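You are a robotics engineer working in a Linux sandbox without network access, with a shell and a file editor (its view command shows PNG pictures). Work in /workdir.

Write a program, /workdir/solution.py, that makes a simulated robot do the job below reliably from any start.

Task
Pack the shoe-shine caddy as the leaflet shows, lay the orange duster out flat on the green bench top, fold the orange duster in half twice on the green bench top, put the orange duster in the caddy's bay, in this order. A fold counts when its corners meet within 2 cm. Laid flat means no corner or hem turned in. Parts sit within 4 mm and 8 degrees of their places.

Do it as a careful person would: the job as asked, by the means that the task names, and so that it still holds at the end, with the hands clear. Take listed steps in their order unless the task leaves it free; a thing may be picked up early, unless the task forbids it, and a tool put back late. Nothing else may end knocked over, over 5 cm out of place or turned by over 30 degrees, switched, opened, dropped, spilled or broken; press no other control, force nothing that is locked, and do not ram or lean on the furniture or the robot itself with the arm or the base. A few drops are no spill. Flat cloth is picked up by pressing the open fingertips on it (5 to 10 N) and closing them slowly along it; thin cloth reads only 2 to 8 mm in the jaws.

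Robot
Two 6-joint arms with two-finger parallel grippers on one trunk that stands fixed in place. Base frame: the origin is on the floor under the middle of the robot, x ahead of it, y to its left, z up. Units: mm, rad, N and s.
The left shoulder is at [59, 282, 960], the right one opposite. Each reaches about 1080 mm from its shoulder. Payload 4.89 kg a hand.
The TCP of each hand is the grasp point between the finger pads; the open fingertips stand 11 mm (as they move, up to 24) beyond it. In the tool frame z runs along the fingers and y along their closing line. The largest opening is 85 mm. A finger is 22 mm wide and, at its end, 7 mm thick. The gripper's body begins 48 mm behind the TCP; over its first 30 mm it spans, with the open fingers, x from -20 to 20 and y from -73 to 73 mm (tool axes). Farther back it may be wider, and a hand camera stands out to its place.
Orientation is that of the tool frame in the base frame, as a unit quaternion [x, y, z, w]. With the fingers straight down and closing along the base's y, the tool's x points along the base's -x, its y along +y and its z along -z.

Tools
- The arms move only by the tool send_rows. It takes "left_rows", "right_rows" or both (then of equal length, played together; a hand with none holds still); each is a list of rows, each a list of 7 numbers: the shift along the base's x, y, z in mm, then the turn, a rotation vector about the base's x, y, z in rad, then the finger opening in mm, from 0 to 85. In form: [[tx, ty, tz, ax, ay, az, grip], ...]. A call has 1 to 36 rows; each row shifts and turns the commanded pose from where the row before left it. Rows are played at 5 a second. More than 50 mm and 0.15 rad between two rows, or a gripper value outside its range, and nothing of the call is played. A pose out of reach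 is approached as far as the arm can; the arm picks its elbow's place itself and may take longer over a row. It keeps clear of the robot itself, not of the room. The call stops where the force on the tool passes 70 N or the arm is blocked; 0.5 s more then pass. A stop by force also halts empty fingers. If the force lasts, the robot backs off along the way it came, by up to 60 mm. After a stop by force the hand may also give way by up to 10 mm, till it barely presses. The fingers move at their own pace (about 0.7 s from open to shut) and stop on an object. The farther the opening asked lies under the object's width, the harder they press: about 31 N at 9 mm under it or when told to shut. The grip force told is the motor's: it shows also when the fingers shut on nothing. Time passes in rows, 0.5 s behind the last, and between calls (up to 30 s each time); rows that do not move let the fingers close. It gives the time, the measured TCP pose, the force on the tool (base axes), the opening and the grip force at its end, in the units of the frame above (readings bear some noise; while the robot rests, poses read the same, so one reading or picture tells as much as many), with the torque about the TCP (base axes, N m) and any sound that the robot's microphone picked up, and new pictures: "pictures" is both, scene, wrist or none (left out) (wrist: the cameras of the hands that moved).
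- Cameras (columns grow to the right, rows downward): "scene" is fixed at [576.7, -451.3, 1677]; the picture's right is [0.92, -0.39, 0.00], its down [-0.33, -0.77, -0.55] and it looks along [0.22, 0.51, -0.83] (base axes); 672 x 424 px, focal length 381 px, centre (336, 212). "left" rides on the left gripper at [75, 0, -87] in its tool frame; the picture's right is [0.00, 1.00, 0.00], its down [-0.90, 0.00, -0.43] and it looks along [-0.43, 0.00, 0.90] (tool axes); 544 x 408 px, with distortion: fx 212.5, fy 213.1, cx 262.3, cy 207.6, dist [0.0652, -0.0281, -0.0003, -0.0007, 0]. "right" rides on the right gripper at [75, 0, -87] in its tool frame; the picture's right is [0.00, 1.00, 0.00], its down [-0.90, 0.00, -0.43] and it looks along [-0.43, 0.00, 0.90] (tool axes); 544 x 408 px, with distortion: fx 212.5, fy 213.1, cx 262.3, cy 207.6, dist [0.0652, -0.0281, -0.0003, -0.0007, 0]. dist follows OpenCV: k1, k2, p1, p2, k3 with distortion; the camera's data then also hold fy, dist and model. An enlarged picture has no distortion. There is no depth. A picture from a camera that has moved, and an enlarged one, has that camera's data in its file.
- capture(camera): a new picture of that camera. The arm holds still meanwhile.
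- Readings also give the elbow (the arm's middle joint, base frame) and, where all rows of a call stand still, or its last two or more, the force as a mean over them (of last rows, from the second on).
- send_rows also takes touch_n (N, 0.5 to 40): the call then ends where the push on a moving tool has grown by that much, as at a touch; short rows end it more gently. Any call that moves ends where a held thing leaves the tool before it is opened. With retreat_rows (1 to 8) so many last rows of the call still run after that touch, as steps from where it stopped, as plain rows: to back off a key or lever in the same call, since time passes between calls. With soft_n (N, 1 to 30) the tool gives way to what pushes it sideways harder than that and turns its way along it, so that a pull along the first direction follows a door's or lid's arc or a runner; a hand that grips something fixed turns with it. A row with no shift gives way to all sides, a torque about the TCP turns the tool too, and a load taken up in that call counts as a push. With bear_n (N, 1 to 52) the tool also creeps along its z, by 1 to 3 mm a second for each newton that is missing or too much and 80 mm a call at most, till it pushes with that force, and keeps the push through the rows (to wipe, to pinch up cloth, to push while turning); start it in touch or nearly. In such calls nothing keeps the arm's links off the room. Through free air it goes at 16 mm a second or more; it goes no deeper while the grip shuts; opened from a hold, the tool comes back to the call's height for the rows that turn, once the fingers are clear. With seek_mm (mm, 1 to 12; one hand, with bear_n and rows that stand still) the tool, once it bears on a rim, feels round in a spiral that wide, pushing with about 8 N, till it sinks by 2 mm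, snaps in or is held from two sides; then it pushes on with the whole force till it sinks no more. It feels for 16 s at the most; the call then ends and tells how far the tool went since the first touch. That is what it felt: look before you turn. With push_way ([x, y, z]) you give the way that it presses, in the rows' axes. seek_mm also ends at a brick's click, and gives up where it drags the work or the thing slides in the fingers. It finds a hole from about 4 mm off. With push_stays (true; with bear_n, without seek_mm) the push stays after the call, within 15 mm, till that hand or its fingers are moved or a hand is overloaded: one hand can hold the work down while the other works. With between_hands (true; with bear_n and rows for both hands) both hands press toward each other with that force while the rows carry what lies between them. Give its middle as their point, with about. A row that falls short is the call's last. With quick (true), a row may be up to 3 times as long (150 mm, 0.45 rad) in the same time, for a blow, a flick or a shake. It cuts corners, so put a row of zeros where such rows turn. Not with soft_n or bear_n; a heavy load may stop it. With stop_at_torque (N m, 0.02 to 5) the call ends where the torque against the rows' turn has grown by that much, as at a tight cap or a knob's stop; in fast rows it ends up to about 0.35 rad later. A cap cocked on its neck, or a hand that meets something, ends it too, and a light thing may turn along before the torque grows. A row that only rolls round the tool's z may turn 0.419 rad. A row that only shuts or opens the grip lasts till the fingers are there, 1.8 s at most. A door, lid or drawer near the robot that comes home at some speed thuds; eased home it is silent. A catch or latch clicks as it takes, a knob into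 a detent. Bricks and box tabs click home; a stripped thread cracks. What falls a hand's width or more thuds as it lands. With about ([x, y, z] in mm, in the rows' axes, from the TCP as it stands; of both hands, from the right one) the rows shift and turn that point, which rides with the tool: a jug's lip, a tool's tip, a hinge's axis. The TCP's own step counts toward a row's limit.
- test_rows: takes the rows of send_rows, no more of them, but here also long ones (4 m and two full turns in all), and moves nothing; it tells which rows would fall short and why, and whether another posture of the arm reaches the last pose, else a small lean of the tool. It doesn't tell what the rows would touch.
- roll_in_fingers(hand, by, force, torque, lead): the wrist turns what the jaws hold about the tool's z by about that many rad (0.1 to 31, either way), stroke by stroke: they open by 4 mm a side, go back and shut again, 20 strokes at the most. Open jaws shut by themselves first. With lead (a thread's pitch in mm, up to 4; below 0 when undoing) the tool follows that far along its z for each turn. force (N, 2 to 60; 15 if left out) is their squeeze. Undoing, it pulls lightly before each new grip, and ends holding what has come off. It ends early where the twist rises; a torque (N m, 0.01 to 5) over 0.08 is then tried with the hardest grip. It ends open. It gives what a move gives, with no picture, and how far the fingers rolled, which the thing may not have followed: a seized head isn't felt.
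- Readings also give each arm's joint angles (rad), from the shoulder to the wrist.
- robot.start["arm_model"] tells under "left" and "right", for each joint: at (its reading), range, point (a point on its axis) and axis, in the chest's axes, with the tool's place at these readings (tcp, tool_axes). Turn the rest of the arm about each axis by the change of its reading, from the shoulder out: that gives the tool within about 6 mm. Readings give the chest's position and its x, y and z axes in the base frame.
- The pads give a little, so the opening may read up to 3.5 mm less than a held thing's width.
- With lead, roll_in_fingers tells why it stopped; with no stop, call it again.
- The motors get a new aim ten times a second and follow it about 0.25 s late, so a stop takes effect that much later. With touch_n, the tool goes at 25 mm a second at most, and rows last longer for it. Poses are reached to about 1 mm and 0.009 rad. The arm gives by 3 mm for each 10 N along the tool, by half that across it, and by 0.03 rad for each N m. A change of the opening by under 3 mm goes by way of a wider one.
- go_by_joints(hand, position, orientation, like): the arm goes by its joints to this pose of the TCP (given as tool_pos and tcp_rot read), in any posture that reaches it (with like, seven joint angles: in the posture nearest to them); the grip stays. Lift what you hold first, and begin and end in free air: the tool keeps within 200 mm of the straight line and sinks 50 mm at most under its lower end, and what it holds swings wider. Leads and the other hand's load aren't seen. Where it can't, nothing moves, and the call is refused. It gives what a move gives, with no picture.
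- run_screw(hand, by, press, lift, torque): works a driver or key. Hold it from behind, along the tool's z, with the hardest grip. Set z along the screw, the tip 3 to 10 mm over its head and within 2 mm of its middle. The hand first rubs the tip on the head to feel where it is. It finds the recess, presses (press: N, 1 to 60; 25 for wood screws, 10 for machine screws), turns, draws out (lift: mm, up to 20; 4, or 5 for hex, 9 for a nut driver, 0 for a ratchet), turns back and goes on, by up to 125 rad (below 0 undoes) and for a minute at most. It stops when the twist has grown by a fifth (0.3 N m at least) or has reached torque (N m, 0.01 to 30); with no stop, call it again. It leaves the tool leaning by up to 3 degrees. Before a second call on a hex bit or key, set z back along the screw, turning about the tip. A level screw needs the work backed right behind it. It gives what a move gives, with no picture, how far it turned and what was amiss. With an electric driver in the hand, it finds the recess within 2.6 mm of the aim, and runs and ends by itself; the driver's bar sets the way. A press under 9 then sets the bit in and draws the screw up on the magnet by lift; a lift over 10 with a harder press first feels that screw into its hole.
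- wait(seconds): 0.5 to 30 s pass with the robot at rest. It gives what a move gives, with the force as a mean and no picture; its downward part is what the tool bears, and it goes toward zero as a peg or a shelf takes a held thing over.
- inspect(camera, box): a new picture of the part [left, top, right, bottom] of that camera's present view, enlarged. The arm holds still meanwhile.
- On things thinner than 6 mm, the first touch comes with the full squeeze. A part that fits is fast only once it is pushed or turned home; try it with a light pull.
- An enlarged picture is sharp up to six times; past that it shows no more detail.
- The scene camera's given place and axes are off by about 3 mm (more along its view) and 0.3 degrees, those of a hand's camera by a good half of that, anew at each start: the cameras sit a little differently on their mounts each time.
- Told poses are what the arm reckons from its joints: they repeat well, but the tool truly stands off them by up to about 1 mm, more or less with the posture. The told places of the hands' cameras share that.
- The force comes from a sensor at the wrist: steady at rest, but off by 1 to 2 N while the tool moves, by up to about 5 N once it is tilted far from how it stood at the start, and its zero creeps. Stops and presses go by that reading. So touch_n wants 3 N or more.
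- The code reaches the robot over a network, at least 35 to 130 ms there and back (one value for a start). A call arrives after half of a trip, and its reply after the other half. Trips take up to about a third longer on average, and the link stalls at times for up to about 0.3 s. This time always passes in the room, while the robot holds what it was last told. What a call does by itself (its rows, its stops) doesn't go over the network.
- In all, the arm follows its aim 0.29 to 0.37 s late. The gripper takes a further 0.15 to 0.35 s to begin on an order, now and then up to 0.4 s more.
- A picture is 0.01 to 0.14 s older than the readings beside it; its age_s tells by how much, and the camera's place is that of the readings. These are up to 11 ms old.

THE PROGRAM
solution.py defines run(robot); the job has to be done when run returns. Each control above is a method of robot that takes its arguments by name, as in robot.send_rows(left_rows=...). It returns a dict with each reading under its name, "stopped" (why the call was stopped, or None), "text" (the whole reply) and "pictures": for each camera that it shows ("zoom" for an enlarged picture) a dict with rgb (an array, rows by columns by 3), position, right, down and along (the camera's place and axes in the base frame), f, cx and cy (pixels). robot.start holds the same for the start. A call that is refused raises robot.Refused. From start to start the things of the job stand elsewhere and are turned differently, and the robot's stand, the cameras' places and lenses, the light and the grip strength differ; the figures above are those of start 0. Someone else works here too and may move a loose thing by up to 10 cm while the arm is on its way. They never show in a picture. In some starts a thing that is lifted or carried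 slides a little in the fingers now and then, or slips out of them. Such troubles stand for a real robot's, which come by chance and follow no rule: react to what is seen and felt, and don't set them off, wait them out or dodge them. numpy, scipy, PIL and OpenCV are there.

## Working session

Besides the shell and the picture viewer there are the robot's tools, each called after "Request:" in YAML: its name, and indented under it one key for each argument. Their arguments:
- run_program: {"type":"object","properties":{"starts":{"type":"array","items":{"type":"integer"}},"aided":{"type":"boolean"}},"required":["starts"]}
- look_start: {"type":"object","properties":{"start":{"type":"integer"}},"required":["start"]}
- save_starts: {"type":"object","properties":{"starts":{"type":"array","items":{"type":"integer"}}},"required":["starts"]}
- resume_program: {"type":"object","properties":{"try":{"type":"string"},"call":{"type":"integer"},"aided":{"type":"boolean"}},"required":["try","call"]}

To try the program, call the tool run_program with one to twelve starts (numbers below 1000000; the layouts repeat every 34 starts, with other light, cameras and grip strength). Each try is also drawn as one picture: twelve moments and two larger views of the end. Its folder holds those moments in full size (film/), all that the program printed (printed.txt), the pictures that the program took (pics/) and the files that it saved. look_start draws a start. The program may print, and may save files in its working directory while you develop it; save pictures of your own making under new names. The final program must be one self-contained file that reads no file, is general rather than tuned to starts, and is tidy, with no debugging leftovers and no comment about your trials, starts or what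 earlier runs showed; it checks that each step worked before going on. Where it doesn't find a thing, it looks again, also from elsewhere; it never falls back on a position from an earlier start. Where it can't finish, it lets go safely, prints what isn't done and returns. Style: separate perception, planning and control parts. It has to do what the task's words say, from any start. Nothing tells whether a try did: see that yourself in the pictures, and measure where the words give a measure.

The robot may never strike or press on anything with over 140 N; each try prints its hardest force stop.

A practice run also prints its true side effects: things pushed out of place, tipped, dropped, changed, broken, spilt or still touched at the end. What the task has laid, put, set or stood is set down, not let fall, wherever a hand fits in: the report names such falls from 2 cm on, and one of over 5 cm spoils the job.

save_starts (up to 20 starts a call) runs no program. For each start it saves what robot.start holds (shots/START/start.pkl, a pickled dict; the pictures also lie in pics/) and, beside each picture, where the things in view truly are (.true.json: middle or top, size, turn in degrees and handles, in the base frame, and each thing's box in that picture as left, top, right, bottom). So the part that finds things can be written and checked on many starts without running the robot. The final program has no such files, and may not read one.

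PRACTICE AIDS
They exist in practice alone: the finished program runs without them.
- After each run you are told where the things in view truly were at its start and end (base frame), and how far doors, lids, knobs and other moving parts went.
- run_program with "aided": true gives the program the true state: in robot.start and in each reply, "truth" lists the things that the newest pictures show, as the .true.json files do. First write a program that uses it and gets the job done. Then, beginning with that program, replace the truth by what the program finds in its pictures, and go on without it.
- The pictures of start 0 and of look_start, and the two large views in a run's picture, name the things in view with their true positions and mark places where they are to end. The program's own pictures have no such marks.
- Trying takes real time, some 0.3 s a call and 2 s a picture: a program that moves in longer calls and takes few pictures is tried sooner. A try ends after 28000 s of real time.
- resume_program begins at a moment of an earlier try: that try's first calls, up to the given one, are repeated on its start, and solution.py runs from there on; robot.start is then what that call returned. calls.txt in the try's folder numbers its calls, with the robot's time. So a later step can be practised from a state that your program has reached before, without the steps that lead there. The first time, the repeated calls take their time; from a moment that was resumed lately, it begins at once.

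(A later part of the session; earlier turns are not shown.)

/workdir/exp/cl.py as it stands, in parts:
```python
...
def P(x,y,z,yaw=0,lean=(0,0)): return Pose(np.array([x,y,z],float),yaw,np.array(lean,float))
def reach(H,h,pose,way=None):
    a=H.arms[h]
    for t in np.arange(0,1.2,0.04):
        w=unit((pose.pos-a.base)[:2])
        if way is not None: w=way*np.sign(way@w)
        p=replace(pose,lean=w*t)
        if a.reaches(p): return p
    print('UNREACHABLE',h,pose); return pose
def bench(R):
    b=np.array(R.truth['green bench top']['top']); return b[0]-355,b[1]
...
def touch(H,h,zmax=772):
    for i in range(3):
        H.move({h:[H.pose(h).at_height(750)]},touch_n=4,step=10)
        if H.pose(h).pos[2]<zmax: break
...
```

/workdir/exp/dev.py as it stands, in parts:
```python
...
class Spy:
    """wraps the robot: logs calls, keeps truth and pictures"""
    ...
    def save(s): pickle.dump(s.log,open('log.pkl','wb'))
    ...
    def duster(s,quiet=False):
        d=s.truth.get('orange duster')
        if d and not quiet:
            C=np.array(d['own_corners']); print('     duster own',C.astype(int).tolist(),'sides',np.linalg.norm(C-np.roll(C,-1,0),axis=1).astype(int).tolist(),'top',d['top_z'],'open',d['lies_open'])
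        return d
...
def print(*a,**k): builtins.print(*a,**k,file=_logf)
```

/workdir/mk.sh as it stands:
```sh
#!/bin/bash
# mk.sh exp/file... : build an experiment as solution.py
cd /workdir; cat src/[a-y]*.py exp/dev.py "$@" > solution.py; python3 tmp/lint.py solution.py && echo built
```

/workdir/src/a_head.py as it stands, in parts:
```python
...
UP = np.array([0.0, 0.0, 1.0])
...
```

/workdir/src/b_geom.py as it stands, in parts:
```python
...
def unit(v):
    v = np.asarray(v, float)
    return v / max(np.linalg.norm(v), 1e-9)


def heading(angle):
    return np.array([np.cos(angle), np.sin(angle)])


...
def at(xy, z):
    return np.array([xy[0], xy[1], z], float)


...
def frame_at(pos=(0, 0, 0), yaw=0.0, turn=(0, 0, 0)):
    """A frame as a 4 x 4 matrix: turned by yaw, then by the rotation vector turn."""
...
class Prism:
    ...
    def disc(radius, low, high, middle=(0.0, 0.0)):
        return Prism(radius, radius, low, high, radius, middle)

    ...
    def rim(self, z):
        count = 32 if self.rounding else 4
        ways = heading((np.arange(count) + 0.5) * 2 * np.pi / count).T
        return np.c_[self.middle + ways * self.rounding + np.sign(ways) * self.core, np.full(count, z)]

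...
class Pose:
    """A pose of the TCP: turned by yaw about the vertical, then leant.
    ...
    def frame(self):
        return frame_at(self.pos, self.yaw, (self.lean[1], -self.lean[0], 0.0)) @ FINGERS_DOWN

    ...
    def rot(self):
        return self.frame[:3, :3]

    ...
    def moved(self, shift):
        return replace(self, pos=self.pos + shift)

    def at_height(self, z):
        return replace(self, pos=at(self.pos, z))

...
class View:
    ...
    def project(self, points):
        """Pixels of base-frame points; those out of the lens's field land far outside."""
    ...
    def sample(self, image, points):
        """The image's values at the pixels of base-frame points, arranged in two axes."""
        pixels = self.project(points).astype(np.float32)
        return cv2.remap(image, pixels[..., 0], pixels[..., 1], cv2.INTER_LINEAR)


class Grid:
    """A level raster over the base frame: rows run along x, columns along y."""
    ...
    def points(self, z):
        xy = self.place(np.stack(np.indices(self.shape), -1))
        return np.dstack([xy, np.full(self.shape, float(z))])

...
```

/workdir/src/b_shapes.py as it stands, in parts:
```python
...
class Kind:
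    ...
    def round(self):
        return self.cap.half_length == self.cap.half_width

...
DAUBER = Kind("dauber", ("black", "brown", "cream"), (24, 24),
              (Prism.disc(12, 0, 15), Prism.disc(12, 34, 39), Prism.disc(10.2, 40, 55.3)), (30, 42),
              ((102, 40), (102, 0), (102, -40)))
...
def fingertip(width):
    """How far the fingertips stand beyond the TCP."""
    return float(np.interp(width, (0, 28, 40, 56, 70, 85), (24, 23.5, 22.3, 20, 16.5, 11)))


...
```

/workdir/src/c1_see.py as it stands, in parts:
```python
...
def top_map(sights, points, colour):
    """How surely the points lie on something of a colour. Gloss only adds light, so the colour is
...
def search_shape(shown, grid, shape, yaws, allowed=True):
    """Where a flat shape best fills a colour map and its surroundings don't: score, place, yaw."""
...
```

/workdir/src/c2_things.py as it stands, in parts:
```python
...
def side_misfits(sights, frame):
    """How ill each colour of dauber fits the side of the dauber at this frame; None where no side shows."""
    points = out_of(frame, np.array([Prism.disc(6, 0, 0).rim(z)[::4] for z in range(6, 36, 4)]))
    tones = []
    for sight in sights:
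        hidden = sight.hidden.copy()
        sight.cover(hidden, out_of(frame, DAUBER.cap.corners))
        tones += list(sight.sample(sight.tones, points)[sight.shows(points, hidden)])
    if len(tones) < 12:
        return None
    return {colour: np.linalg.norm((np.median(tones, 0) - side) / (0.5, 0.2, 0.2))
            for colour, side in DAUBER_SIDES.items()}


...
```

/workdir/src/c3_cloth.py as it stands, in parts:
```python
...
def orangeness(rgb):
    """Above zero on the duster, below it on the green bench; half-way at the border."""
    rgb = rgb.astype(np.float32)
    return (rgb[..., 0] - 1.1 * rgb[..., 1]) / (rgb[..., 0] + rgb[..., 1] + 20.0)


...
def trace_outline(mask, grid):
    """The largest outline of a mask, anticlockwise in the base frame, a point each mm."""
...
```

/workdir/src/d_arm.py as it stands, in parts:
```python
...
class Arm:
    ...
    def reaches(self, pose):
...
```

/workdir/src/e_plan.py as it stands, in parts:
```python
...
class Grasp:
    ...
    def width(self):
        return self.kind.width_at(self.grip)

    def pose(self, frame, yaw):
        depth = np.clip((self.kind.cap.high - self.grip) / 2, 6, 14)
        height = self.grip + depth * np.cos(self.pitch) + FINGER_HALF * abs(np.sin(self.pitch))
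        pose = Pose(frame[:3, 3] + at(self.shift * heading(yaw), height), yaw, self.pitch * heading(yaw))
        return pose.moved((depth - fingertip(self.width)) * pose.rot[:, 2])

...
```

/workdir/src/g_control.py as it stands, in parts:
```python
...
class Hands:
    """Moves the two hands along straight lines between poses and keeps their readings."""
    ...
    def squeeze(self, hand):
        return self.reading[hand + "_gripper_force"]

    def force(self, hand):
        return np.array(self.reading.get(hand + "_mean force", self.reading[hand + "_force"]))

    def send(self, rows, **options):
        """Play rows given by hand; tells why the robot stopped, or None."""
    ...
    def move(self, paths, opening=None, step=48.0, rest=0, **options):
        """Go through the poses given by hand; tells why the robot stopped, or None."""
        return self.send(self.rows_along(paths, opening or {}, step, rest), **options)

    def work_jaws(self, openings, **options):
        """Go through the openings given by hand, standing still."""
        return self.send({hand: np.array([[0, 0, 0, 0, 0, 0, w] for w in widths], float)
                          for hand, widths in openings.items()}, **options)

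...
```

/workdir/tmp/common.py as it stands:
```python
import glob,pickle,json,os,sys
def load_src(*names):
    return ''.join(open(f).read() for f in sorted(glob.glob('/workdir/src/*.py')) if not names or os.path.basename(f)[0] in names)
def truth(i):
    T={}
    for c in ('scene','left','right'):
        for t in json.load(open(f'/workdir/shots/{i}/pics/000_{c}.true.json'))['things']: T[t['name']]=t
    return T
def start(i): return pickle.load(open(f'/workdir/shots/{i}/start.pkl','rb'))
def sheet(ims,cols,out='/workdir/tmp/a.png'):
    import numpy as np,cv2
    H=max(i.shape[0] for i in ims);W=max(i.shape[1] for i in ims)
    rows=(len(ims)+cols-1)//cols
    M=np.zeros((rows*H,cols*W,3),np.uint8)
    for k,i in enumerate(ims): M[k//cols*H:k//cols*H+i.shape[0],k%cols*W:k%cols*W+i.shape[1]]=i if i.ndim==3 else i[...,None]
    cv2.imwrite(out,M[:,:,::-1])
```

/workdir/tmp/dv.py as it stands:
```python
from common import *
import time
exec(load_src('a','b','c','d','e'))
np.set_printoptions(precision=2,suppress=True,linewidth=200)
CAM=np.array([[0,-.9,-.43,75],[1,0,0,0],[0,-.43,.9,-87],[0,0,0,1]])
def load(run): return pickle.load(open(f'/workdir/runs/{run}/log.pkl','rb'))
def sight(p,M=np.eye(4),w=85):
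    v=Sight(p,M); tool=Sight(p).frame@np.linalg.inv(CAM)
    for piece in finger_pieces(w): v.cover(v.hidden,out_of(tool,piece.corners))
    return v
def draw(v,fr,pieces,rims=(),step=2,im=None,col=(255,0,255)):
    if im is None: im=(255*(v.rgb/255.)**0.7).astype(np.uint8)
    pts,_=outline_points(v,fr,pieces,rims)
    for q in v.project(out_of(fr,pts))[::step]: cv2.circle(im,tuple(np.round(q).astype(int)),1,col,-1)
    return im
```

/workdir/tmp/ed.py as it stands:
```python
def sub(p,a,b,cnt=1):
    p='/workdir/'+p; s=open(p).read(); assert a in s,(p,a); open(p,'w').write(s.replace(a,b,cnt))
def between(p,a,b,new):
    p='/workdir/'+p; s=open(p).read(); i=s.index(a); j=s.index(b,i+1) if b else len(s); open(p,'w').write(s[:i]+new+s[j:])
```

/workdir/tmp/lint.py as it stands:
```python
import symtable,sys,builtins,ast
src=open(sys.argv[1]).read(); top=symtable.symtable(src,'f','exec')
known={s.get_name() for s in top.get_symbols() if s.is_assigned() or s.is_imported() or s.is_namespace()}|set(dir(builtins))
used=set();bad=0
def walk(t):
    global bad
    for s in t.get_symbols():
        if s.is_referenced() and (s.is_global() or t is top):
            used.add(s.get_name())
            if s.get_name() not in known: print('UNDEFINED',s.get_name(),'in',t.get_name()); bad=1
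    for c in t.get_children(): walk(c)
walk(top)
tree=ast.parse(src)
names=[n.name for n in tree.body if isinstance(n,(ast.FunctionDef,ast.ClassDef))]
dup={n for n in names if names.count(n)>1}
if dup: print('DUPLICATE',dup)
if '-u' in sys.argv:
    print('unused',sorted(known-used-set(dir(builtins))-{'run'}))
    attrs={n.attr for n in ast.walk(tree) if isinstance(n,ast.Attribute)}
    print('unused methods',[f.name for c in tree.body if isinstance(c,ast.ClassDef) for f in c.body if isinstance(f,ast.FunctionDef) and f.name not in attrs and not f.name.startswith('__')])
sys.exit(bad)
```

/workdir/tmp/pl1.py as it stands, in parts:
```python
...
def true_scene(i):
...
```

```bash
cd /workdir/runs; grep -E "pick|held|gripped" 018_start7/dev.txt | cut -c1-170 | awk 'NR%5!=4 && NR%5!=0' | head -12; cd ../tmp; cat > p14.py <<'E'
from dv import *
import pl1
for s in sys.argv[1:]:
    L=load('018_start'+s); T=pl1.true_scene(int(s))
    n0=int([l for l in open(f'/workdir/runs/018_start{s}/dev.txt') if '] survey ' in l][0][1:].split()[0])
    n1=int([l for l in open(f'/workdir/runs/018_start{s}/dev.txt') if '] surveyed ' in l][0][1:].split()[0])
    m=[l for l in open(f'/workdir/runs/018_start{s}/dev.txt') if l.startswith('mount')][0]; M=frame_at([float(x) for x in m.split('[')[1].split(']')[0].split()])
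    S=[sight(p,M) for n,c,p,t in L if n0<n<=n1][:8]
    ims=[]
    for p in T.parts:
        if p.kind is DAUBER:
            fr=frame_at(p.frame[:3,3]); grid=Grid(fr[:2,3]-50,fr[:2,3]+50,2.0)
            sc=[search_shape(top_map(ss,grid.points(740+55.3),'wood'),grid,DAUBER.cap,[0.0])[0] for ss in (S[:5],S)]
            print(s,p.colour,np.round(sc,2),[{k:round(float(v),1) for k,v in (side_misfits(ss,fr) or {}).items()} for ss in (S[:5],S)])
            for v in S[:5]:
                q=v.project(fr[:3,3]+30*UP); ims.append(cv2.getRectSubPix(v.rgb,(80,80),tuple(map(float,q))))
    sheet(ims,15,f'/workdir/tmp/m{s}.png')
sheet([cv2.imread(f'/workdir/tmp/m{s}.png')[...,::-1] for s in sys.argv[1:]],1)
E
python3 p14.py 2 3 13
```

```text
[27 52.9] pick black buffing brush right pitch -0.25 grip 19 yaw -1.23 open 52.0 found 0.88 moved [-1.4  2. ] err [-0.4  1.9] 0.5
[31 59.7] gripped black buffing brush 30.0 43.0 [0.3, -0.5, 1.0]
[34 63.7] held black buffing brush found 0.89 yaw -1.57 tip 0.00 foot shift [0.3 3.  0.2] tilt 0.2 true (array([ 0.5, 27.9, -0.8]), 0)
[60 152.0] held black buffing brush found 0.86 yaw -1.25 tip 0.00 foot shift [-0.9  2.8  0.4] tilt 0.2 true (array([-8.3, 25.7,  0.1]), 1)
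[70 172.8] pick black buffing brush right pitch 0.25 grip 19 yaw 1.89 open 52.0 found 0.72 moved [0.3 1. ] err [  7.9 -22.1] -0.3
[75 181.4] gripped black buffing brush 30.0 42.6 [-0.5, 0.3, 0.2]
[94 240.5] held black buffing brush found 0.61 yaw 1.57 tip 0.00 foot shift [-0.4  1.7  0.2] tilt 0.4 true (array([ 0.4, 23.7,  0.9]), 1)
[102 271.6] held black buffing brush found 0.75 yaw 1.90 tip 0.00 foot shift [ 0.8 -3.  -0.8] tilt 0.1 true (array([-7.7, 22.7,  0.8]), 0)
[112 291.3] pick black buffing brush right pitch 0.0 grip 14 yaw -1.24 open 52.0 found 0.79 moved [0.8 0.9] err [  8.6 -24.3] 0.0
[126 328.2] held black buffing brush found 0.74 yaw -1.57 tip 0.00 foot shift [0.2 1.2 0.8] tilt 0.3 true (array([ 0. , 26.1,  0.5]), 1)
[134 356.0] held black buffing brush found 0.76 yaw -1.56 tip 0.00 foot shift [-0.  -2.7  0.8] tilt 0.3 true (array([-0.3, 26.2,  0.7]), 0)
      call 137 send_rows the right tool went since the first touch: [-1.1, -0.1, -1.3]|stopped in row 3 (right hand): it sank and bears again, or is held from two sides; Traceback (most recent call last):
  File "/workdir/tmp/p14.py", line 17, in <module>
    sheet(ims,15,f'/workdir/tmp/m{s}.png')
    ~~~~~^^^^^^^^^^^^^^^^^^^^^^^^^^^^^^^^^
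  File "/workdir/tmp/common.py", line 12, in sheet
    H=max(i.shape[0] for i in ims);W=max(i.shape[1] for i in ims)
ValueError: max() iterable argument is empty
```

View /workdir/tmp/a.png

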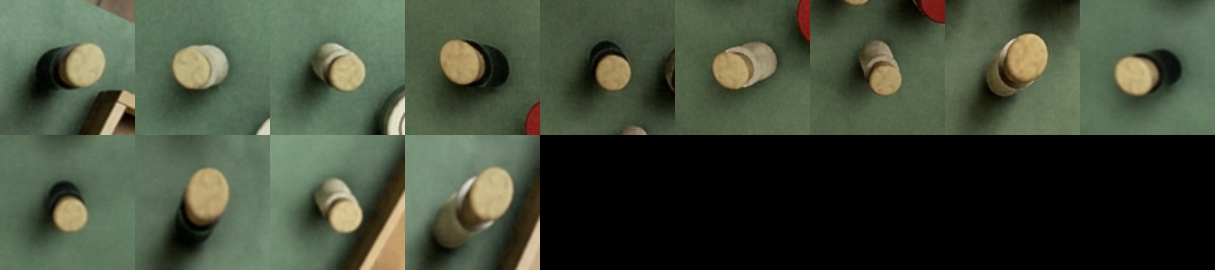

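```bash
cd /workdir/tmp; sed -i 's/if p.kind is DAUBER:/if p.kind.name=="dauber":/' p14.py; python3 p14.py 2 3 13; python3 - <<'E'
from dv import *
ims=[]
for run,ns in (('018_start7',(27,34,70)),('018_start8',(247,248,249,250))):
    L=load(run)
    ims+=[cv2.resize(p['rgb'],(360,270)) for n,c,p,t in L if n in ns]
sheet(ims[:4],4,'/workdir/tmp/b.png'); sheet([cv2.imread('/workdir/tmp/a.png')[...,::-1],cv2.imread('/workdir/tmp/b.png')[...,::-1]],1)
E
grep "cream wax tin" ../runs/018_start8/dev.txt | head -8 | cut -c1-150
```

```text
2 black [0.81 0.81] [{'black': 0.1, 'brown': 4.3, 'cream': 4.2}, {'black': 0.1, 'brown': 4.3, 'cream': 4.1}]
2 brown [0.84 0.84] [{}, {}]
2 cream [0.81 0.8 ] [{'black': 4.5, 'brown': 4.4, 'cream': 0.3}, {'black': 4.1, 'brown': 4.0, 'cream': 0.2}]
3 black [0.83 0.82] [{}, {}]
3 brown [0.82 0.83] [{'black': 3.6, 'brown': 0.9, 'cream': 4.0}, {'black': 3.6, 'brown': 0.9, 'cream': 4.0}]
3 cream [0.81 0.81] [{'black': 3.4, 'brown': 3.3, 'cream': 1.1}, {'black': 3.8, 'brown': 3.8, 'cream': 0.5}]
13 black [0.77 0.77] [{}, {}]
13 brown [0.77 0.77] [{'black': 3.8, 'brown': 0.5, 'cream': 3.8}, {'black': 3.8, 'brown': 0.5, 'cream': 3.8}]
13 cream [0.77 0.77] [{}, {}]
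[15 23.6] survey brown buffing brush ['black buffing brush', 'brown buffing brush', 'blue cream pot', 'red cream pot', 'black dauber', 'brown dauber',
[240 448.6] pick cream wax tin right pitch 0.0 grip 13 yaw 0.52 open 74.0 found 0.94 moved [-0.5 -1.2] err [ 0.5 -0.5] 
[244 456.2] gripped cream wax tin 51.3 42.5 [-0.3, 0.9, -0.3]
[246 460.6] caddy cream wax tin found 0.90 moved [-1.3 -0.4] yaw -0.31
[247 460.6] held cream wax tin found 0.83 yaw 0.52 tip 0.00 foot shift [-0.6 -1.1 -0.9] tilt 1.5 true (array([-0.6, -0.6, -6.5]), 1)
[249 464.8] down cream wax tin [-0.3  0.5  6.6] [-0.9, -0.2, 0.6] [0.02, -0.16, 0.0] stopped in row 8 (right hand):
[250 482.1] seek cream wax tin [-2.9 -1.3  6.3] [-4.3, -3.0, 6.4] [-0.26, -0.12, -0.11] 
[252 484.9] caddy cream wax tin found 0.87 moved [-0.4 -0.9] yaw -0.38
```

View /workdir/tmp/a.png

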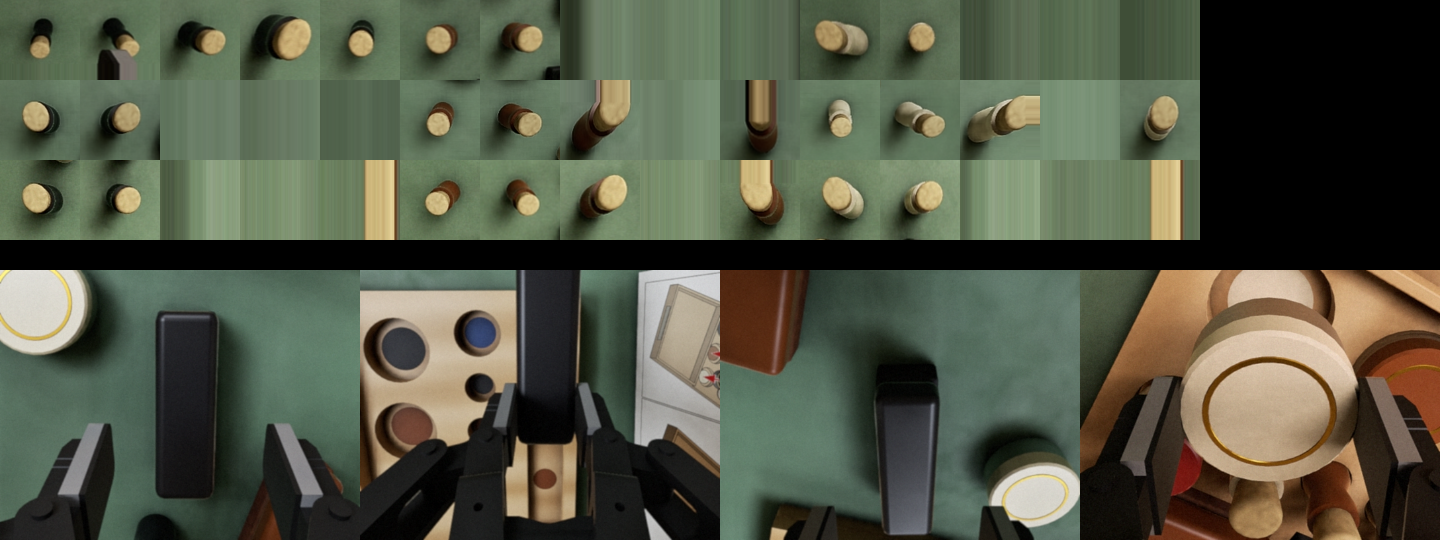

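```bash
cd /workdir/tmp; python3 - <<'E'
from ed import *
sub('src/c2_things.py','Prism.disc(6, 0, 0).rim(z)[::4] for z in range(6, 36, 4)','Prism.disc(9.5, 0, 0).rim(z) for z in range(4, 36, 3)')
sub('src/c2_things.py','if len(tones) < 12:','if len(tones) < 30:')
E
python3 p14.py 2 3 13 0 1 4 5 | awk '{print $1,$2,$5,$6,$7,$8,$9,$10}'
```

```text
2 black [{'black': 0.4, 'brown': 4.2, 'cream': 3.9},
2 brown [{'black': 2.9, 'brown': 1.4, 'cream': 3.7},
2 cream ] [{'black': 4.6, 'brown': 4.5, 'cream':
3 black [{'black': 1.1, 'brown': 4.1, 'cream': 3.5},
3 brown [{'black': 3.4, 'brown': 1.0, 'cream': 3.6},
3 cream [{'black': 3.6, 'brown': 3.5, 'cream': 0.8},
13 black [{'black': 1.4, 'brown': 4.1, 'cream': 3.0},
13 brown [{'black': 3.4, 'brown': 0.9, 'cream': 3.6},
13 cream [{'black': 3.0, 'brown': 3.3, 'cream': 1.4},
0 black [{'black': 0.5, 'brown': 4.2, 'cream': 3.9},
0 brown [{'black': 4.5, 'brown': 0.4, 'cream': 4.0},
0 cream [{'black': 4.0, 'brown': 4.0, 'cream': 0.3},
1 black [{'black': 0.7, 'brown': 4.2, 'cream': 3.6},
1 brown [{'black': 3.2, 'brown': 1.3, 'cream': 3.3},
1 cream [{'black': 3.8, 'brown': 3.6, 'cream': 0.6},
4 black [{'black': 0.2, 'brown': 4.3, 'cream': 4.3},
4 brown [{'black': 3.1, 'brown': 1.4, 'cream': 3.9},
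4 cream [{'black': 4.4, 'brown': 4.3, 'cream': 0.2},
5 black [{'black': 0.6, 'brown': 4.3, 'cream': 4.0},
5 brown [{'black': 4.4, 'brown': 0.3, 'cream': 4.0},
5 cream [{'black': 4.2, 'brown': 4.2, 'cream': 0.1},
```

```bash
cd /workdir/runs; grep -h "^real" 018_start*/dev.txt | tr '\n' ' '; echo; for d in 010_start*; do grep -h "real=" $d/dev.txt | tail -1 | cut -c1-40; done; cat 010_start44/dev.txt | cut -c1-200 | head -16; ls 010_start44 010_start44/film 010_start44/pics
```

```text
real 602.9016528129578 real 430.0937683582306 real 439.7391450405121 real 530.9325823783875 real 547.8332879543304 real 509.12426686286926 real 406.819548368454 real 387.17272186279297 real 399.61141896247864 real 1009.3680465221405 real 621.0159640312195 real 411.7004382610321 
[32 t=58.2 real=129] laid L [750.3, 414.
[7 t=18.3 real=30] pinched L [539.0, 349
[36 t=65.9 real=126] laid L [750.2, 414.
[7 t=13.5 real=19] pinched L [537.2, 346
[23 t=57.8 real=108] pinched L [761.6, 4
[7 t=20.1 real=32] pinched L [539.3, 356
[34 t=75.4 real=147] laid L [750.0, 414.
[29 t=68.4 real=141] laid L [750.0, 379.
     duster own [[712, 373, 754], [700, 288, 753], [634, 184, 744], [522, 362, 748]] sides [85, 123, 210, 190] top 804.0 open 0.34
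('P', 13, 18, 36, 0)
     duster own [[712, 373, 754], [700, 288, 753], [634, 184, 744], [522, 362, 748]] sides [85, 123, 210, 190] top 804.0 open 0.34
     area 159 rect [208. 198.]
[6 t=13.6 real=23] bear L [542.2, 347.6, 765.7] F[-0.8, 0.2, 7.5] w8.1 gf2.0 R [625.9, 205.2, 766.5] F[0.3, 0.7, 7.3] w7.6 gf0.8
[7 t=15.1 real=27] pinched L [541.7, 347.2, 765.8] F[0.3, 0.5, 4.9] w2.3 gf21.3 R [625.8, 204.9, 766.5] F[0.6, 0.2, 7.7] w2.8 gf25.1
[8 t=18.3 real=36] up L [764.1, 382.1, 1026.9] F[-0.7, 0.3, -0.2] w2.3 gf20.6 R [763.6, 159.3, 1026.5] F[0.5, -0.6, -0.4] w2.3 gf25.0
[9 t=19.6 real=39] stretch L [765.3, 388.4, 1030.1] F[-0.6, 0.0, -0.6] w2.3 gf21.5 R [765.3, 159.8, 1030.3] F[-0.3, -0.6, 0.0] w2.3 gf25.0
[10 t=21.0 real=42] stretch L [765.2, 394.2, 1030.2] F[-0.2, 0.0, -0.4] w2.3 gf21.0 R [765.3, 159.8, 1030.3] F[0.7, -0.8, 0.0] w2.3 gf24.6
[11 t=22.3 real=45] stretch L [764.8, 400.0, 1030.1] F[-0.1, -0.3, 0.0] w2.3 gf20.8 R [764.8, 160.6, 1029.1] F[0.2, -1.0, 0.7] w2.3 gf24.9
[12 t=23.6 real=48] stretch L [764.8, 405.4, 1030.0] F[-0.2, -1.8, -0.2] w2.3 gf21.1 R [765.5, 160.1, 1029.9] F[0.8, 0.5, 0.1] w2.3 gf25.3
[13 t=25.0 real=51] stretch L [764.8, 410.7, 1029.6] F[-0.2, -4.7, -0.1] w2.3 gf20.3 R [764.1, 160.8, 1031.0] F[0.2, 3.2, 0.0] w2.3 gf24.8
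     duster own [[785, 428, 771], [775, 168, 768], [768, 155, 1005], [748, 413, 1001]] sides [260, 237, 258, 233] top 1025.0 open 0.09
[15 t=28.5 real=66] laid L [530.0, 409.3, 772.8] F[0.0, -5.2, 0.1] w2.3 gf21.6 R [531.1, 159.7, 773.1] F[0.7, 4.4, -0.4] w2.3 gf25.2
     duster own [[763, 442, 743], [773, 169, 745], [506, 151, 743], [496, 421, 741]] sides [273, 267, 270, 267] top 752.0 open 0.98
     area 269 rect [275. 274.]
010_start44:
calls.txt
dev.txt
film
film.png
log.pkl
pics
printed.txt
solution.py

010_start44/film:
00_0s.png
01_7s.png
02_20s.png
03_25s.png
04_31s.png
05_38s.png
06_53s.png
07_61s.png
08_72s.png
09_72s.png
10_84s.png
11_84s.png

010_start44/pics:
000_left.json
000_left.png
000_right.json
000_right.png
000_scene.json
000_scene.png
002_zoom.json
002_zoom.png
018_scene.json
018_scene.png
026_zoom.json
026_zoom.png
044_scene.json
044_scene.png
052_zoom.json
052_zoom.png
```

```bash
cd /workdir/tmp; python3 - <<'E'
from dv import *
ims=[]
for run in ('010_start44','010_start10','010_start146','010_start78'):
    L=load(run); Z=[(n,p) for n,c,p,t in L if c=='zoom']
    ims+=[cv2.resize(p['rgb'],(400,300)) for n,p in Z[:3]]
sheet(ims[:6],3)
E
```

```text
(no output)
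```

View /workdir/tmp/a.png

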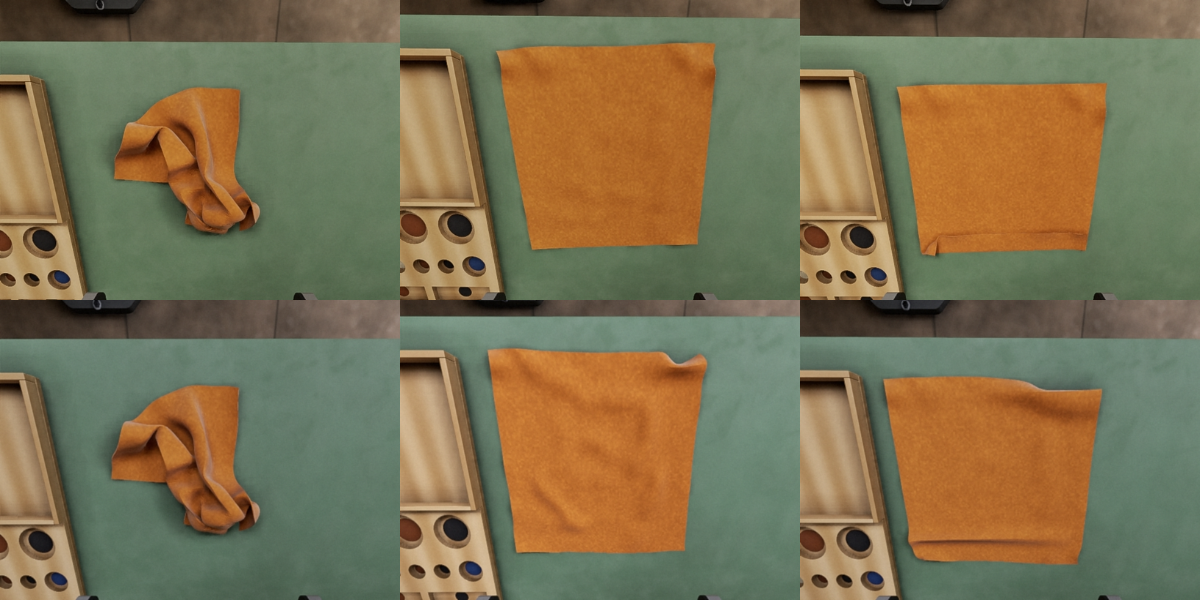

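```bash
cd /workdir; cat runs/010_start44/calls.txt | sed -n 14,23p | cut -c1-120; cat > exp/f1.py <<'E'
def note(*a): pass
RUN=int(os.getcwd().split('/')[-1][:3])
np.set_printoptions(precision=1,suppress=True,linewidth=200)
def TP(H,h,p,yaw,lean=(0,0),w=0):
    """pose by fingertip point; extra lean as needed"""
    a=H.arms[h]; out=unit((np.array(p)-a.base)[:2]); way=heading(yaw)*np.sign(heading(yaw)@out)
    for t in np.arange(0,1.2,0.04):
        q=Pose(np.zeros(3),yaw,np.array(lean,float)+t*way); q=q.moved(np.array(p)+11*np.sin(t)*UP-fingertip(w)*q.rot[:,2])
        if a.reaches(q): return q
    print('UNREACHABLE',h,p); return q
def view(H,c,tag,z=1040):
    if H.pose('right').pos[1]>-100: H.move({'right':[P(520,-200,1000,0.8)]})
    H.move({'left':[reach(H,'left',P(c[0]+10,c[1],z))]},opening={'left':85},rest=1); v=H.sight('left',[100,0,425,243]); d=H.robot.duster(1)
    C=np.array(d['own_corners']); x0,by=bench(H.robot); g=Grid([x0,by+14],[x0+480,by+520],1.0); im=v.sample(v.rgb,g.points(742))
    m=(orangeness(im)>0.03)&(im[...,2]<0.6*im[...,0]); m=ndimage.binary_opening(ndimage.binary_fill_holes(m)); o=trace_outline(m,g)
    r=cv2.minAreaRect(o.astype(np.float32)); print(tag,f'[{H.robot.n}]',C.astype(int).tolist(),'top',d['top_z'],'open',d['lies_open'],'rect',np.round(r[1]),{k:v for k,v in d.items() if k not in('name','centre','own_corners','top_z','lies_open','box','size','yaw','tilt')} if tag=='x' else '')
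    B=cv2.boxPoints(r); ctr=B.mean(0)
    pick=lambda sx,sy: max(B,key=lambda b:(b-ctr)@[sx,sy]).astype(float)
    return dict(nr=pick(-1,-1),nl=pick(-1,1),fr=pick(1,-1),fl=pick(1,1)),C
def pinch2(H,pts,ways,yaws,w=36,force=7,n=3,keep=True,tilt=0):
    """pts: TCP xy at open; ways: inward"""
    G={h:TP(H,h,at(pts[h],756),yaws[h],lean=tilt*ways[h],w=w) for h in pts}
    H.move({h:[g.at_height(880),g] for h,g in G.items()},opening={h:w for h in pts},rest=1)
    for h in pts: touch(H,h,775)
    ws=np.linspace(w,8,n+1)
    H.send({h:np.array([[0,0,0,0,0,0,w]]+[[*(ways[h]*(ws[i]-ws[i+1])/2*keep),0,0,0,0,ws[i+1]] for i in range(n)]) for h in pts},bear_n=force,push_way=[0,0,-1])
    H.work_jaws({h:[0,0] for h in pts}); print('   pinched',[(H.width(h),H.squeeze(h),H.pose(h).pos) for h in pts])
def fold(H,A,B,yaws,inset,w=36,across=18,short=5,high=0.8,pitch=0,low=10,sweep=45,ow=25,keep=True,tilt=0,force=7):
    """A[h] -> B[h] points on the hems; inset[h]: sideways offset"""
    ways={h:unit(B[h]-A[h]) for h in A}
    pinch2(H,{h:A[h]+inset[h]+across*ways[h] for h in A},ways,yaws,w,keep=keep,tilt=tilt,force=force)
    paths={}
    for h in A:
        L=np.linalg.norm(B[h]-A[h]); s0=across+w/2; r=L/2-s0; o=A[h]+inset[h]
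        paths[h]=[TP(H,h,at(o+ways[h]*(L/2-r*np.cos(t)-short*t/np.pi),742+(low-2)*t/np.pi+high*r*np.sin(t)),yaws[h],lean=-pitch*t/np.pi*ways[h]) for t in np.linspace(0,np.pi,9)[1:]]
    H.move(paths,step=30,rest=1); print('   laid',[(H.width(h),H.force(h)) for h in A])
    H.work_jaws({h:[ow]*2 for h in A})
    H.move({h:[H.pose(h).moved(at(sweep*ways[h],0)),H.pose(h).moved(at((sweep+10)*ways[h],60))] for h in A},step=15)
V=[dict(),dict(sweep=0,ow=40),dict(pitch=0.5,low=14)][RUN%3]
V2=[dict(),dict(across=14,w=44,tilt=0.06),dict(across=20,w=50,force=10)][RUN%3]
def run(robot):
    R=Spy(robot); H=Hands(R); print(V,V2)
    try:
        k,C=view(H,[640,290],'x'); e=unit(k['nl']-k['nr'])
        fold(H,{'right':k['nr'],'left':k['nl']},{'right':k['fr'],'left':k['fl']},{'right':np.pi/2,'left':-np.pi/2},{'right':13*e,'left':-13*e},**V)
        k,C=view(H,(k['fl']+k['fr'])/2-[70,0],'fold1'); print('   gaps',np.linalg.norm(C[[0,1]]-C[[3,2]],axis=1))
        fold(H,{'left':(k['nl']+k['fl'])/2},{'left':(k['nr']+k['fr'])/2},{'left':0.0},{'left':np.zeros(2)},**{**V,'low':14,**V2})
        k,C=view(H,(k['nr']+k['fr'])/2+[0,70],'fold2'); print('   gaps',np.linalg.norm(C[:,None]-C,axis=2).max(1))
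    finally: R.save()
E
./mk.sh exp/cl.py exp/f1.py; cat > tmp/zs.py <<'E'
from common import *
import cv2,numpy as np
# zs.py cols w run...: sheet of the zoom pictures
cols,w=int(sys.argv[1]),int(sys.argv[2]); ims=[]
for r in sys.argv[3:]:
    r,_,sl=r.partition(':')
    for d in sorted(glob.glob(f'/workdir/runs/{r}*')):
        Z=[p for n,c,p,t in pickle.load(open(d+'/log.pkl','rb')) if c=='zoom']
        Z=eval(f'Z[{sl or ":"}]')[:cols]
        ims+=[cv2.resize(p['rgb'],(w,w*3//4),interpolation=cv2.INTER_AREA) for p in Z]+[np.zeros((w*3//4,w,3),np.uint8)]*(cols-len(Z))
sheet(ims,cols)
E
```

```text
14 25.1 s capture
15 28.5 s send_rows
16 31.0 s send_rows
17 32.2 s send_rows
18 34.5 s send_rows
19 37.7 s send_rows
20 37.8 s inspect
21 41.0 s send_rows
22 46.7 s send_rows
23 52.5 s send_rows
built
```

Request:
resume_program:
  try: "010_start44"
  call: 20
  aided: true

```text
start 44: the program ran to its end; ended at 89 s after 23 calls; force stops 0; side effects: none; picture: runs/019_start44/film.png
truly, at the start (base frame, mm): black wax tin middle [805.0, -442.0, 753.0], turned 154.0 degrees; brown wax tin middle [693.0, -393.0, 753.0], turned 144.0 degrees; cream wax tin middle [698.0, -171.0, 753.0], turned 87.0 degrees; black dauber middle [673.0, -299.0, 768.0], turned 36.0 degrees; brown dauber middle [613.0, -183.0, 768.0], turned 88.0 degrees; cream dauber middle [884.0, -366.0, 768.0], turned 140.0 degrees; blue cream pot middle [558.0, -225.0, 763.0], turned -58.0 degrees; red cream pot middle [620.0, -315.0, 763.0], turned -85.0 degrees; black buffing brush middle [796.0, -203.0, 758.0], turned -148.0 degrees; brown buffing brush middle [771.0, -303.0, 758.0], turned -15.0 degrees; orange duster middle [632.0, 310.0, 759.0], its own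 corners [[712.0, 373.0, 754.0], [700.0, 288.0, 753.0], [634.0, 184.0, 744.0], [522.0, 362.0, 748.0]], 34% lying open; green bench top top [830.0, 100.0, 740.0], turned -90.0 degrees; caddy's bay top [602.0, -10.0, 752.0], turned -90.0 degrees; shoe-shine caddy middle [695.0, -10.0, 758.0], turned -90.0 degrees
truly, at the end (base frame, mm): black wax tin middle [805.0, -442.0, 753.0], turned 154.0 degrees; brown wax tin middle [693.0, -393.0, 753.0], turned 144.0 degrees; cream wax tin middle [698.0, -171.0, 753.0], turned 87.0 degrees; black dauber middle [673.0, -299.0, 768.0], turned 36.0 degrees; brown dauber middle [613.0, -183.0, 768.0], turned 88.0 degrees; cream dauber middle [884.0, -366.0, 768.0], turned 140.0 degrees; blue cream pot middle [558.0, -225.0, 763.0], turned -58.0 degrees; red cream pot middle [620.0, -315.0, 763.0], turned -85.0 degrees; black buffing brush middle [796.0, -203.0, 758.0], turned -148.0 degrees; brown buffing brush middle [771.0, -303.0, 758.0], turned -15.0 degrees; orange duster middle [697.0, 227.0, 745.0], its own corners [[750.0, 160.0, 753.0], [772.0, 170.0, 745.0], [714.0, 159.0, 745.0], [696.0, 160.0, 745.0]], 26% lying open; green bench top top [830.0, 100.0, 740.0], turned -90.0 degrees; caddy's bay top [602.0, -10.0, 752.0], turned -90.0 degrees; shoe-shine caddy middle [695.0, -10.0, 758.0], turned -90.0 degrees
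```

```bash
cd /workdir; cut -c1-260 runs/019_start44/dev.txt; python3 tmp/zs.py 3 400 019
```

```text
{'sweep': 0, 'ow': 40} {'across': 14, 'w': 44, 'tilt': 0.06}
x [3] [[763, 442, 743], [773, 169, 745], [506, 151, 743], [496, 421, 741]] top 752.0 open 0.98 rect [272. 276.] {'corners': [[496.0, 421.0, 741.0], [506.0, 151.0, 743.0], [773.0, 169.0, 745.0], [763.0, 442.0, 743.0]]}
   pinched [(2.3, 28.0, array([536. , 167.3, 766.4])), (2.3, 27.5, array([524.7, 416.2, 765.6]))]
   laid [(2.3, array([-0.3, -0.7,  1. ])), (2.3, array([-0.7,  0.2,  0.5]))]
fold1 [14] [[761, 443, 741], [771, 168, 745], [735, 161, 746], [706, 429, 748]] top 760.0 open 0.5 rect [138. 282.] 
   gaps [57.2 36.7]
   pinched [(4.8, 6.8, array([695.7, 408. , 766.6]))]
   laid [(3.9, array([1. , 1.4, 6.6]))]
fold2 [23] [[750, 160, 753], [772, 170, 745], [714, 159, 745], [696, 160, 745]] top 765.0 open 0.26 rect [141. 145.] 
   gaps [54.6 76.7 59.  76.7]
```

View /workdir/tmp/a.png

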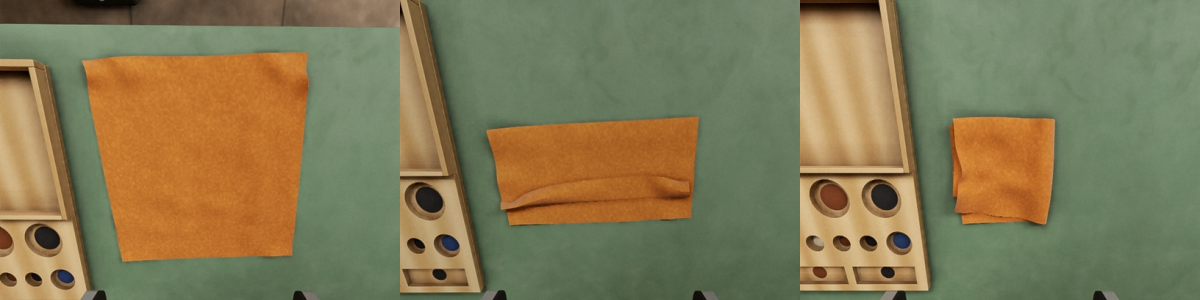

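Request:
resume_program:
  try: "010_start44"
  call: 20
  aided: true

```text
start 44: the program ran to its end; ended at 83 s after 23 calls; force stops 0; side effects: none; picture: runs/020_start44/film.png
truly, at the start (base frame, mm): black wax tin middle [805.0, -442.0, 753.0], turned 154.0 degrees; brown wax tin middle [693.0, -393.0, 753.0], turned 144.0 degrees; cream wax tin middle [698.0, -171.0, 753.0], turned 87.0 degrees; black dauber middle [673.0, -299.0, 768.0], turned 36.0 degrees; brown dauber middle [613.0, -183.0, 768.0], turned 88.0 degrees; cream dauber middle [884.0, -366.0, 768.0], turned 140.0 degrees; blue cream pot middle [558.0, -225.0, 763.0], turned -58.0 degrees; red cream pot middle [620.0, -315.0, 763.0], turned -85.0 degrees; black buffing brush middle [796.0, -203.0, 758.0], turned -148.0 degrees; brown buffing brush middle [771.0, -303.0, 758.0], turned -15.0 degrees; orange duster middle [632.0, 310.0, 759.0], its own corners [[712.0, 373.0, 754.0], [700.0, 288.0, 753.0], [634.0, 184.0, 744.0], [522.0, 362.0, 748.0]], 34% lying open; green bench top top [830.0, 100.0, 740.0], turned -90.0 degrees; caddy's bay top [602.0, -10.0, 752.0], turned -90.0 degrees; shoe-shine caddy middle [695.0, -10.0, 758.0], turned -90.0 degrees
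truly, at the end (base frame, mm): black wax tin middle [805.0, -442.0, 753.0], turned 154.0 degrees; brown wax tin middle [693.0, -393.0, 753.0], turned 144.0 degrees; cream wax tin middle [698.0, -171.0, 753.0], turned 87.0 degrees; black dauber middle [673.0, -299.0, 768.0], turned 36.0 degrees; brown dauber middle [613.0, -183.0, 768.0], turned 88.0 degrees; cream dauber middle [884.0, -366.0, 768.0], turned 140.0 degrees; blue cream pot middle [558.0, -225.0, 763.0], turned -58.0 degrees; red cream pot middle [620.0, -315.0, 763.0], turned -85.0 degrees; black buffing brush middle [796.0, -203.0, 758.0], turned -148.0 degrees; brown buffing brush middle [771.0, -303.0, 758.0], turned -15.0 degrees; orange duster middle [716.0, 189.0, 745.0], its own corners [[770.0, 125.0, 750.0], [770.0, 122.0, 741.0], [784.0, 120.0, 742.0], [777.0, 119.0, 747.0]], 27% lying open; green bench top top [830.0, 100.0, 740.0], turned -90.0 degrees; caddy's bay top [602.0, -10.0, 752.0], turned -90.0 degrees; shoe-shine caddy middle [695.0, -10.0, 758.0], turned -90.0 degrees
```

Request:
resume_program:
  try: "010_start44"
  call: 20
  aided: true

```text
start 44: the program ran to its end; ended at 81 s after 23 calls; force stops 0; side effects: none; picture: runs/021_start44/film.png
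truly, at the start (base frame, mm): black wax tin middle [805.0, -442.0, 753.0], turned 154.0 degrees; brown wax tin middle [693.0, -393.0, 753.0], turned 144.0 degrees; cream wax tin middle [698.0, -171.0, 753.0], turned 87.0 degrees; black dauber middle [673.0, -299.0, 768.0], turned 36.0 degrees; brown dauber middle [613.0, -183.0, 768.0], turned 88.0 degrees; cream dauber middle [884.0, -366.0, 768.0], turned 140.0 degrees; blue cream pot middle [558.0, -225.0, 763.0], turned -58.0 degrees; red cream pot middle [620.0, -315.0, 763.0], turned -85.0 degrees; black buffing brush middle [796.0, -203.0, 758.0], turned -148.0 degrees; brown buffing brush middle [771.0, -303.0, 758.0], turned -15.0 degrees; orange duster middle [632.0, 310.0, 759.0], its own corners [[712.0, 373.0, 754.0], [700.0, 288.0, 753.0], [634.0, 184.0, 744.0], [522.0, 362.0, 748.0]], 34% lying open; green bench top top [830.0, 100.0, 740.0], turned -90.0 degrees; caddy's bay top [602.0, -10.0, 752.0], turned -90.0 degrees; shoe-shine caddy middle [695.0, -10.0, 758.0], turned -90.0 degrees
truly, at the end (base frame, mm): black wax tin middle [805.0, -442.0, 753.0], turned 154.0 degrees; brown wax tin middle [693.0, -393.0, 753.0], turned 144.0 degrees; cream wax tin middle [698.0, -171.0, 753.0], turned 87.0 degrees; black dauber middle [673.0, -299.0, 768.0], turned 36.0 degrees; brown dauber middle [613.0, -183.0, 768.0], turned 88.0 degrees; cream dauber middle [884.0, -366.0, 768.0], turned 140.0 degrees; blue cream pot middle [558.0, -225.0, 763.0], turned -58.0 degrees; red cream pot middle [620.0, -315.0, 763.0], turned -85.0 degrees; black buffing brush middle [796.0, -203.0, 758.0], turned -148.0 degrees; brown buffing brush middle [771.0, -303.0, 758.0], turned -15.0 degrees; orange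 duster middle [719.0, 310.0, 742.0], its own corners [[793.0, 447.0, 741.0], [767.0, 174.0, 744.0], [765.0, 164.0, 748.0], [798.0, 431.0, 750.0]], 51% lying open; green bench top top [830.0, 100.0, 740.0], turned -90.0 degrees; caddy's bay top [602.0, -10.0, 752.0], turned -90.0 degrees; shoe-shine caddy middle [695.0, -10.0, 758.0], turned -90.0 degrees
```

```bash
cd /workdir; cut -c1-200 runs/02[01]_start44/dev.txt | grep -v '^x'; python3 tmp/zs.py 2 330 020:1: 021:1:
```

```text
{'pitch': 0.5, 'low': 14} {'across': 20, 'w': 50, 'force': 10}
   pinched [(2.3, 33.9, array([535.3, 167.9, 766.4])), (2.3, 28.0, array([522.3, 414.5, 766.2]))]
   laid [(2.3, array([0.7, 0. , 1. ])), (2.3, array([-0.8, -4.3, -0.2]))]
      call 11 send_rows right hand out of reach, approached as far as the arm can: row 1 (row 1: joint 3 at its end (1 is at the shoulder); short by 6.0 mm and 0.0 rad)
fold1 [14] [[793, 440, 741], [773, 166, 742], [780, 166, 761], [794, 430, 762]] top 762.0 open 0.5 rect [288. 139.] 
   gaps [23.3 20.2]
   pinched [(6.0, 29.0, array([734.1, 407.5, 765.8]))]
   laid [(5.3, array([-1.8,  1.7, -2.6]))]
fold2 [23] [[770, 125, 750], [770, 122, 741], [784, 120, 742], [777, 119, 747]] top 773.0 open 0.27 rect [144. 142.] 
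   gaps [16.9 14.2 16.9  9.7]
{} {}
   pinched [(2.3, 33.9, array([535.3, 167.9, 766.4])), (2.3, 28.0, array([522.3, 414.5, 766.2]))]
   laid [(2.3, array([ 0.1, -0.3,  0.9])), (2.8, array([-0.1, -0.9,  4.3]))]
      call 11 send_rows right hand out of reach, approached as far as the arm can: row 3 (row 3: joint 3 at its end (1 is at the shoulder); short by 15.0 mm and 0.0 rad)
fold1 [14] [[793, 447, 741], [767, 174, 744], [766, 164, 748], [796, 430, 754]] top 758.0 open 0.52 rect [283. 141.] 
   gaps [21.6 10.8]
   pinched [(0.0, 28.4, array([729.1, 421. , 766.3]))]
      call 19 send_rows stopped in row 3 (left hand): the held thing left the tool; the commanded pose is now the measured one
   laid [(0.0, array([-0.1,  0.8, -0.8]))]
fold2 [23] [[793, 447, 741], [767, 174, 744], [765, 164, 748], [798, 431, 750]] top 757.0 open 0.51 rect [281. 141.] 
   gaps [284.5 274.3 284.5 269. ]
```

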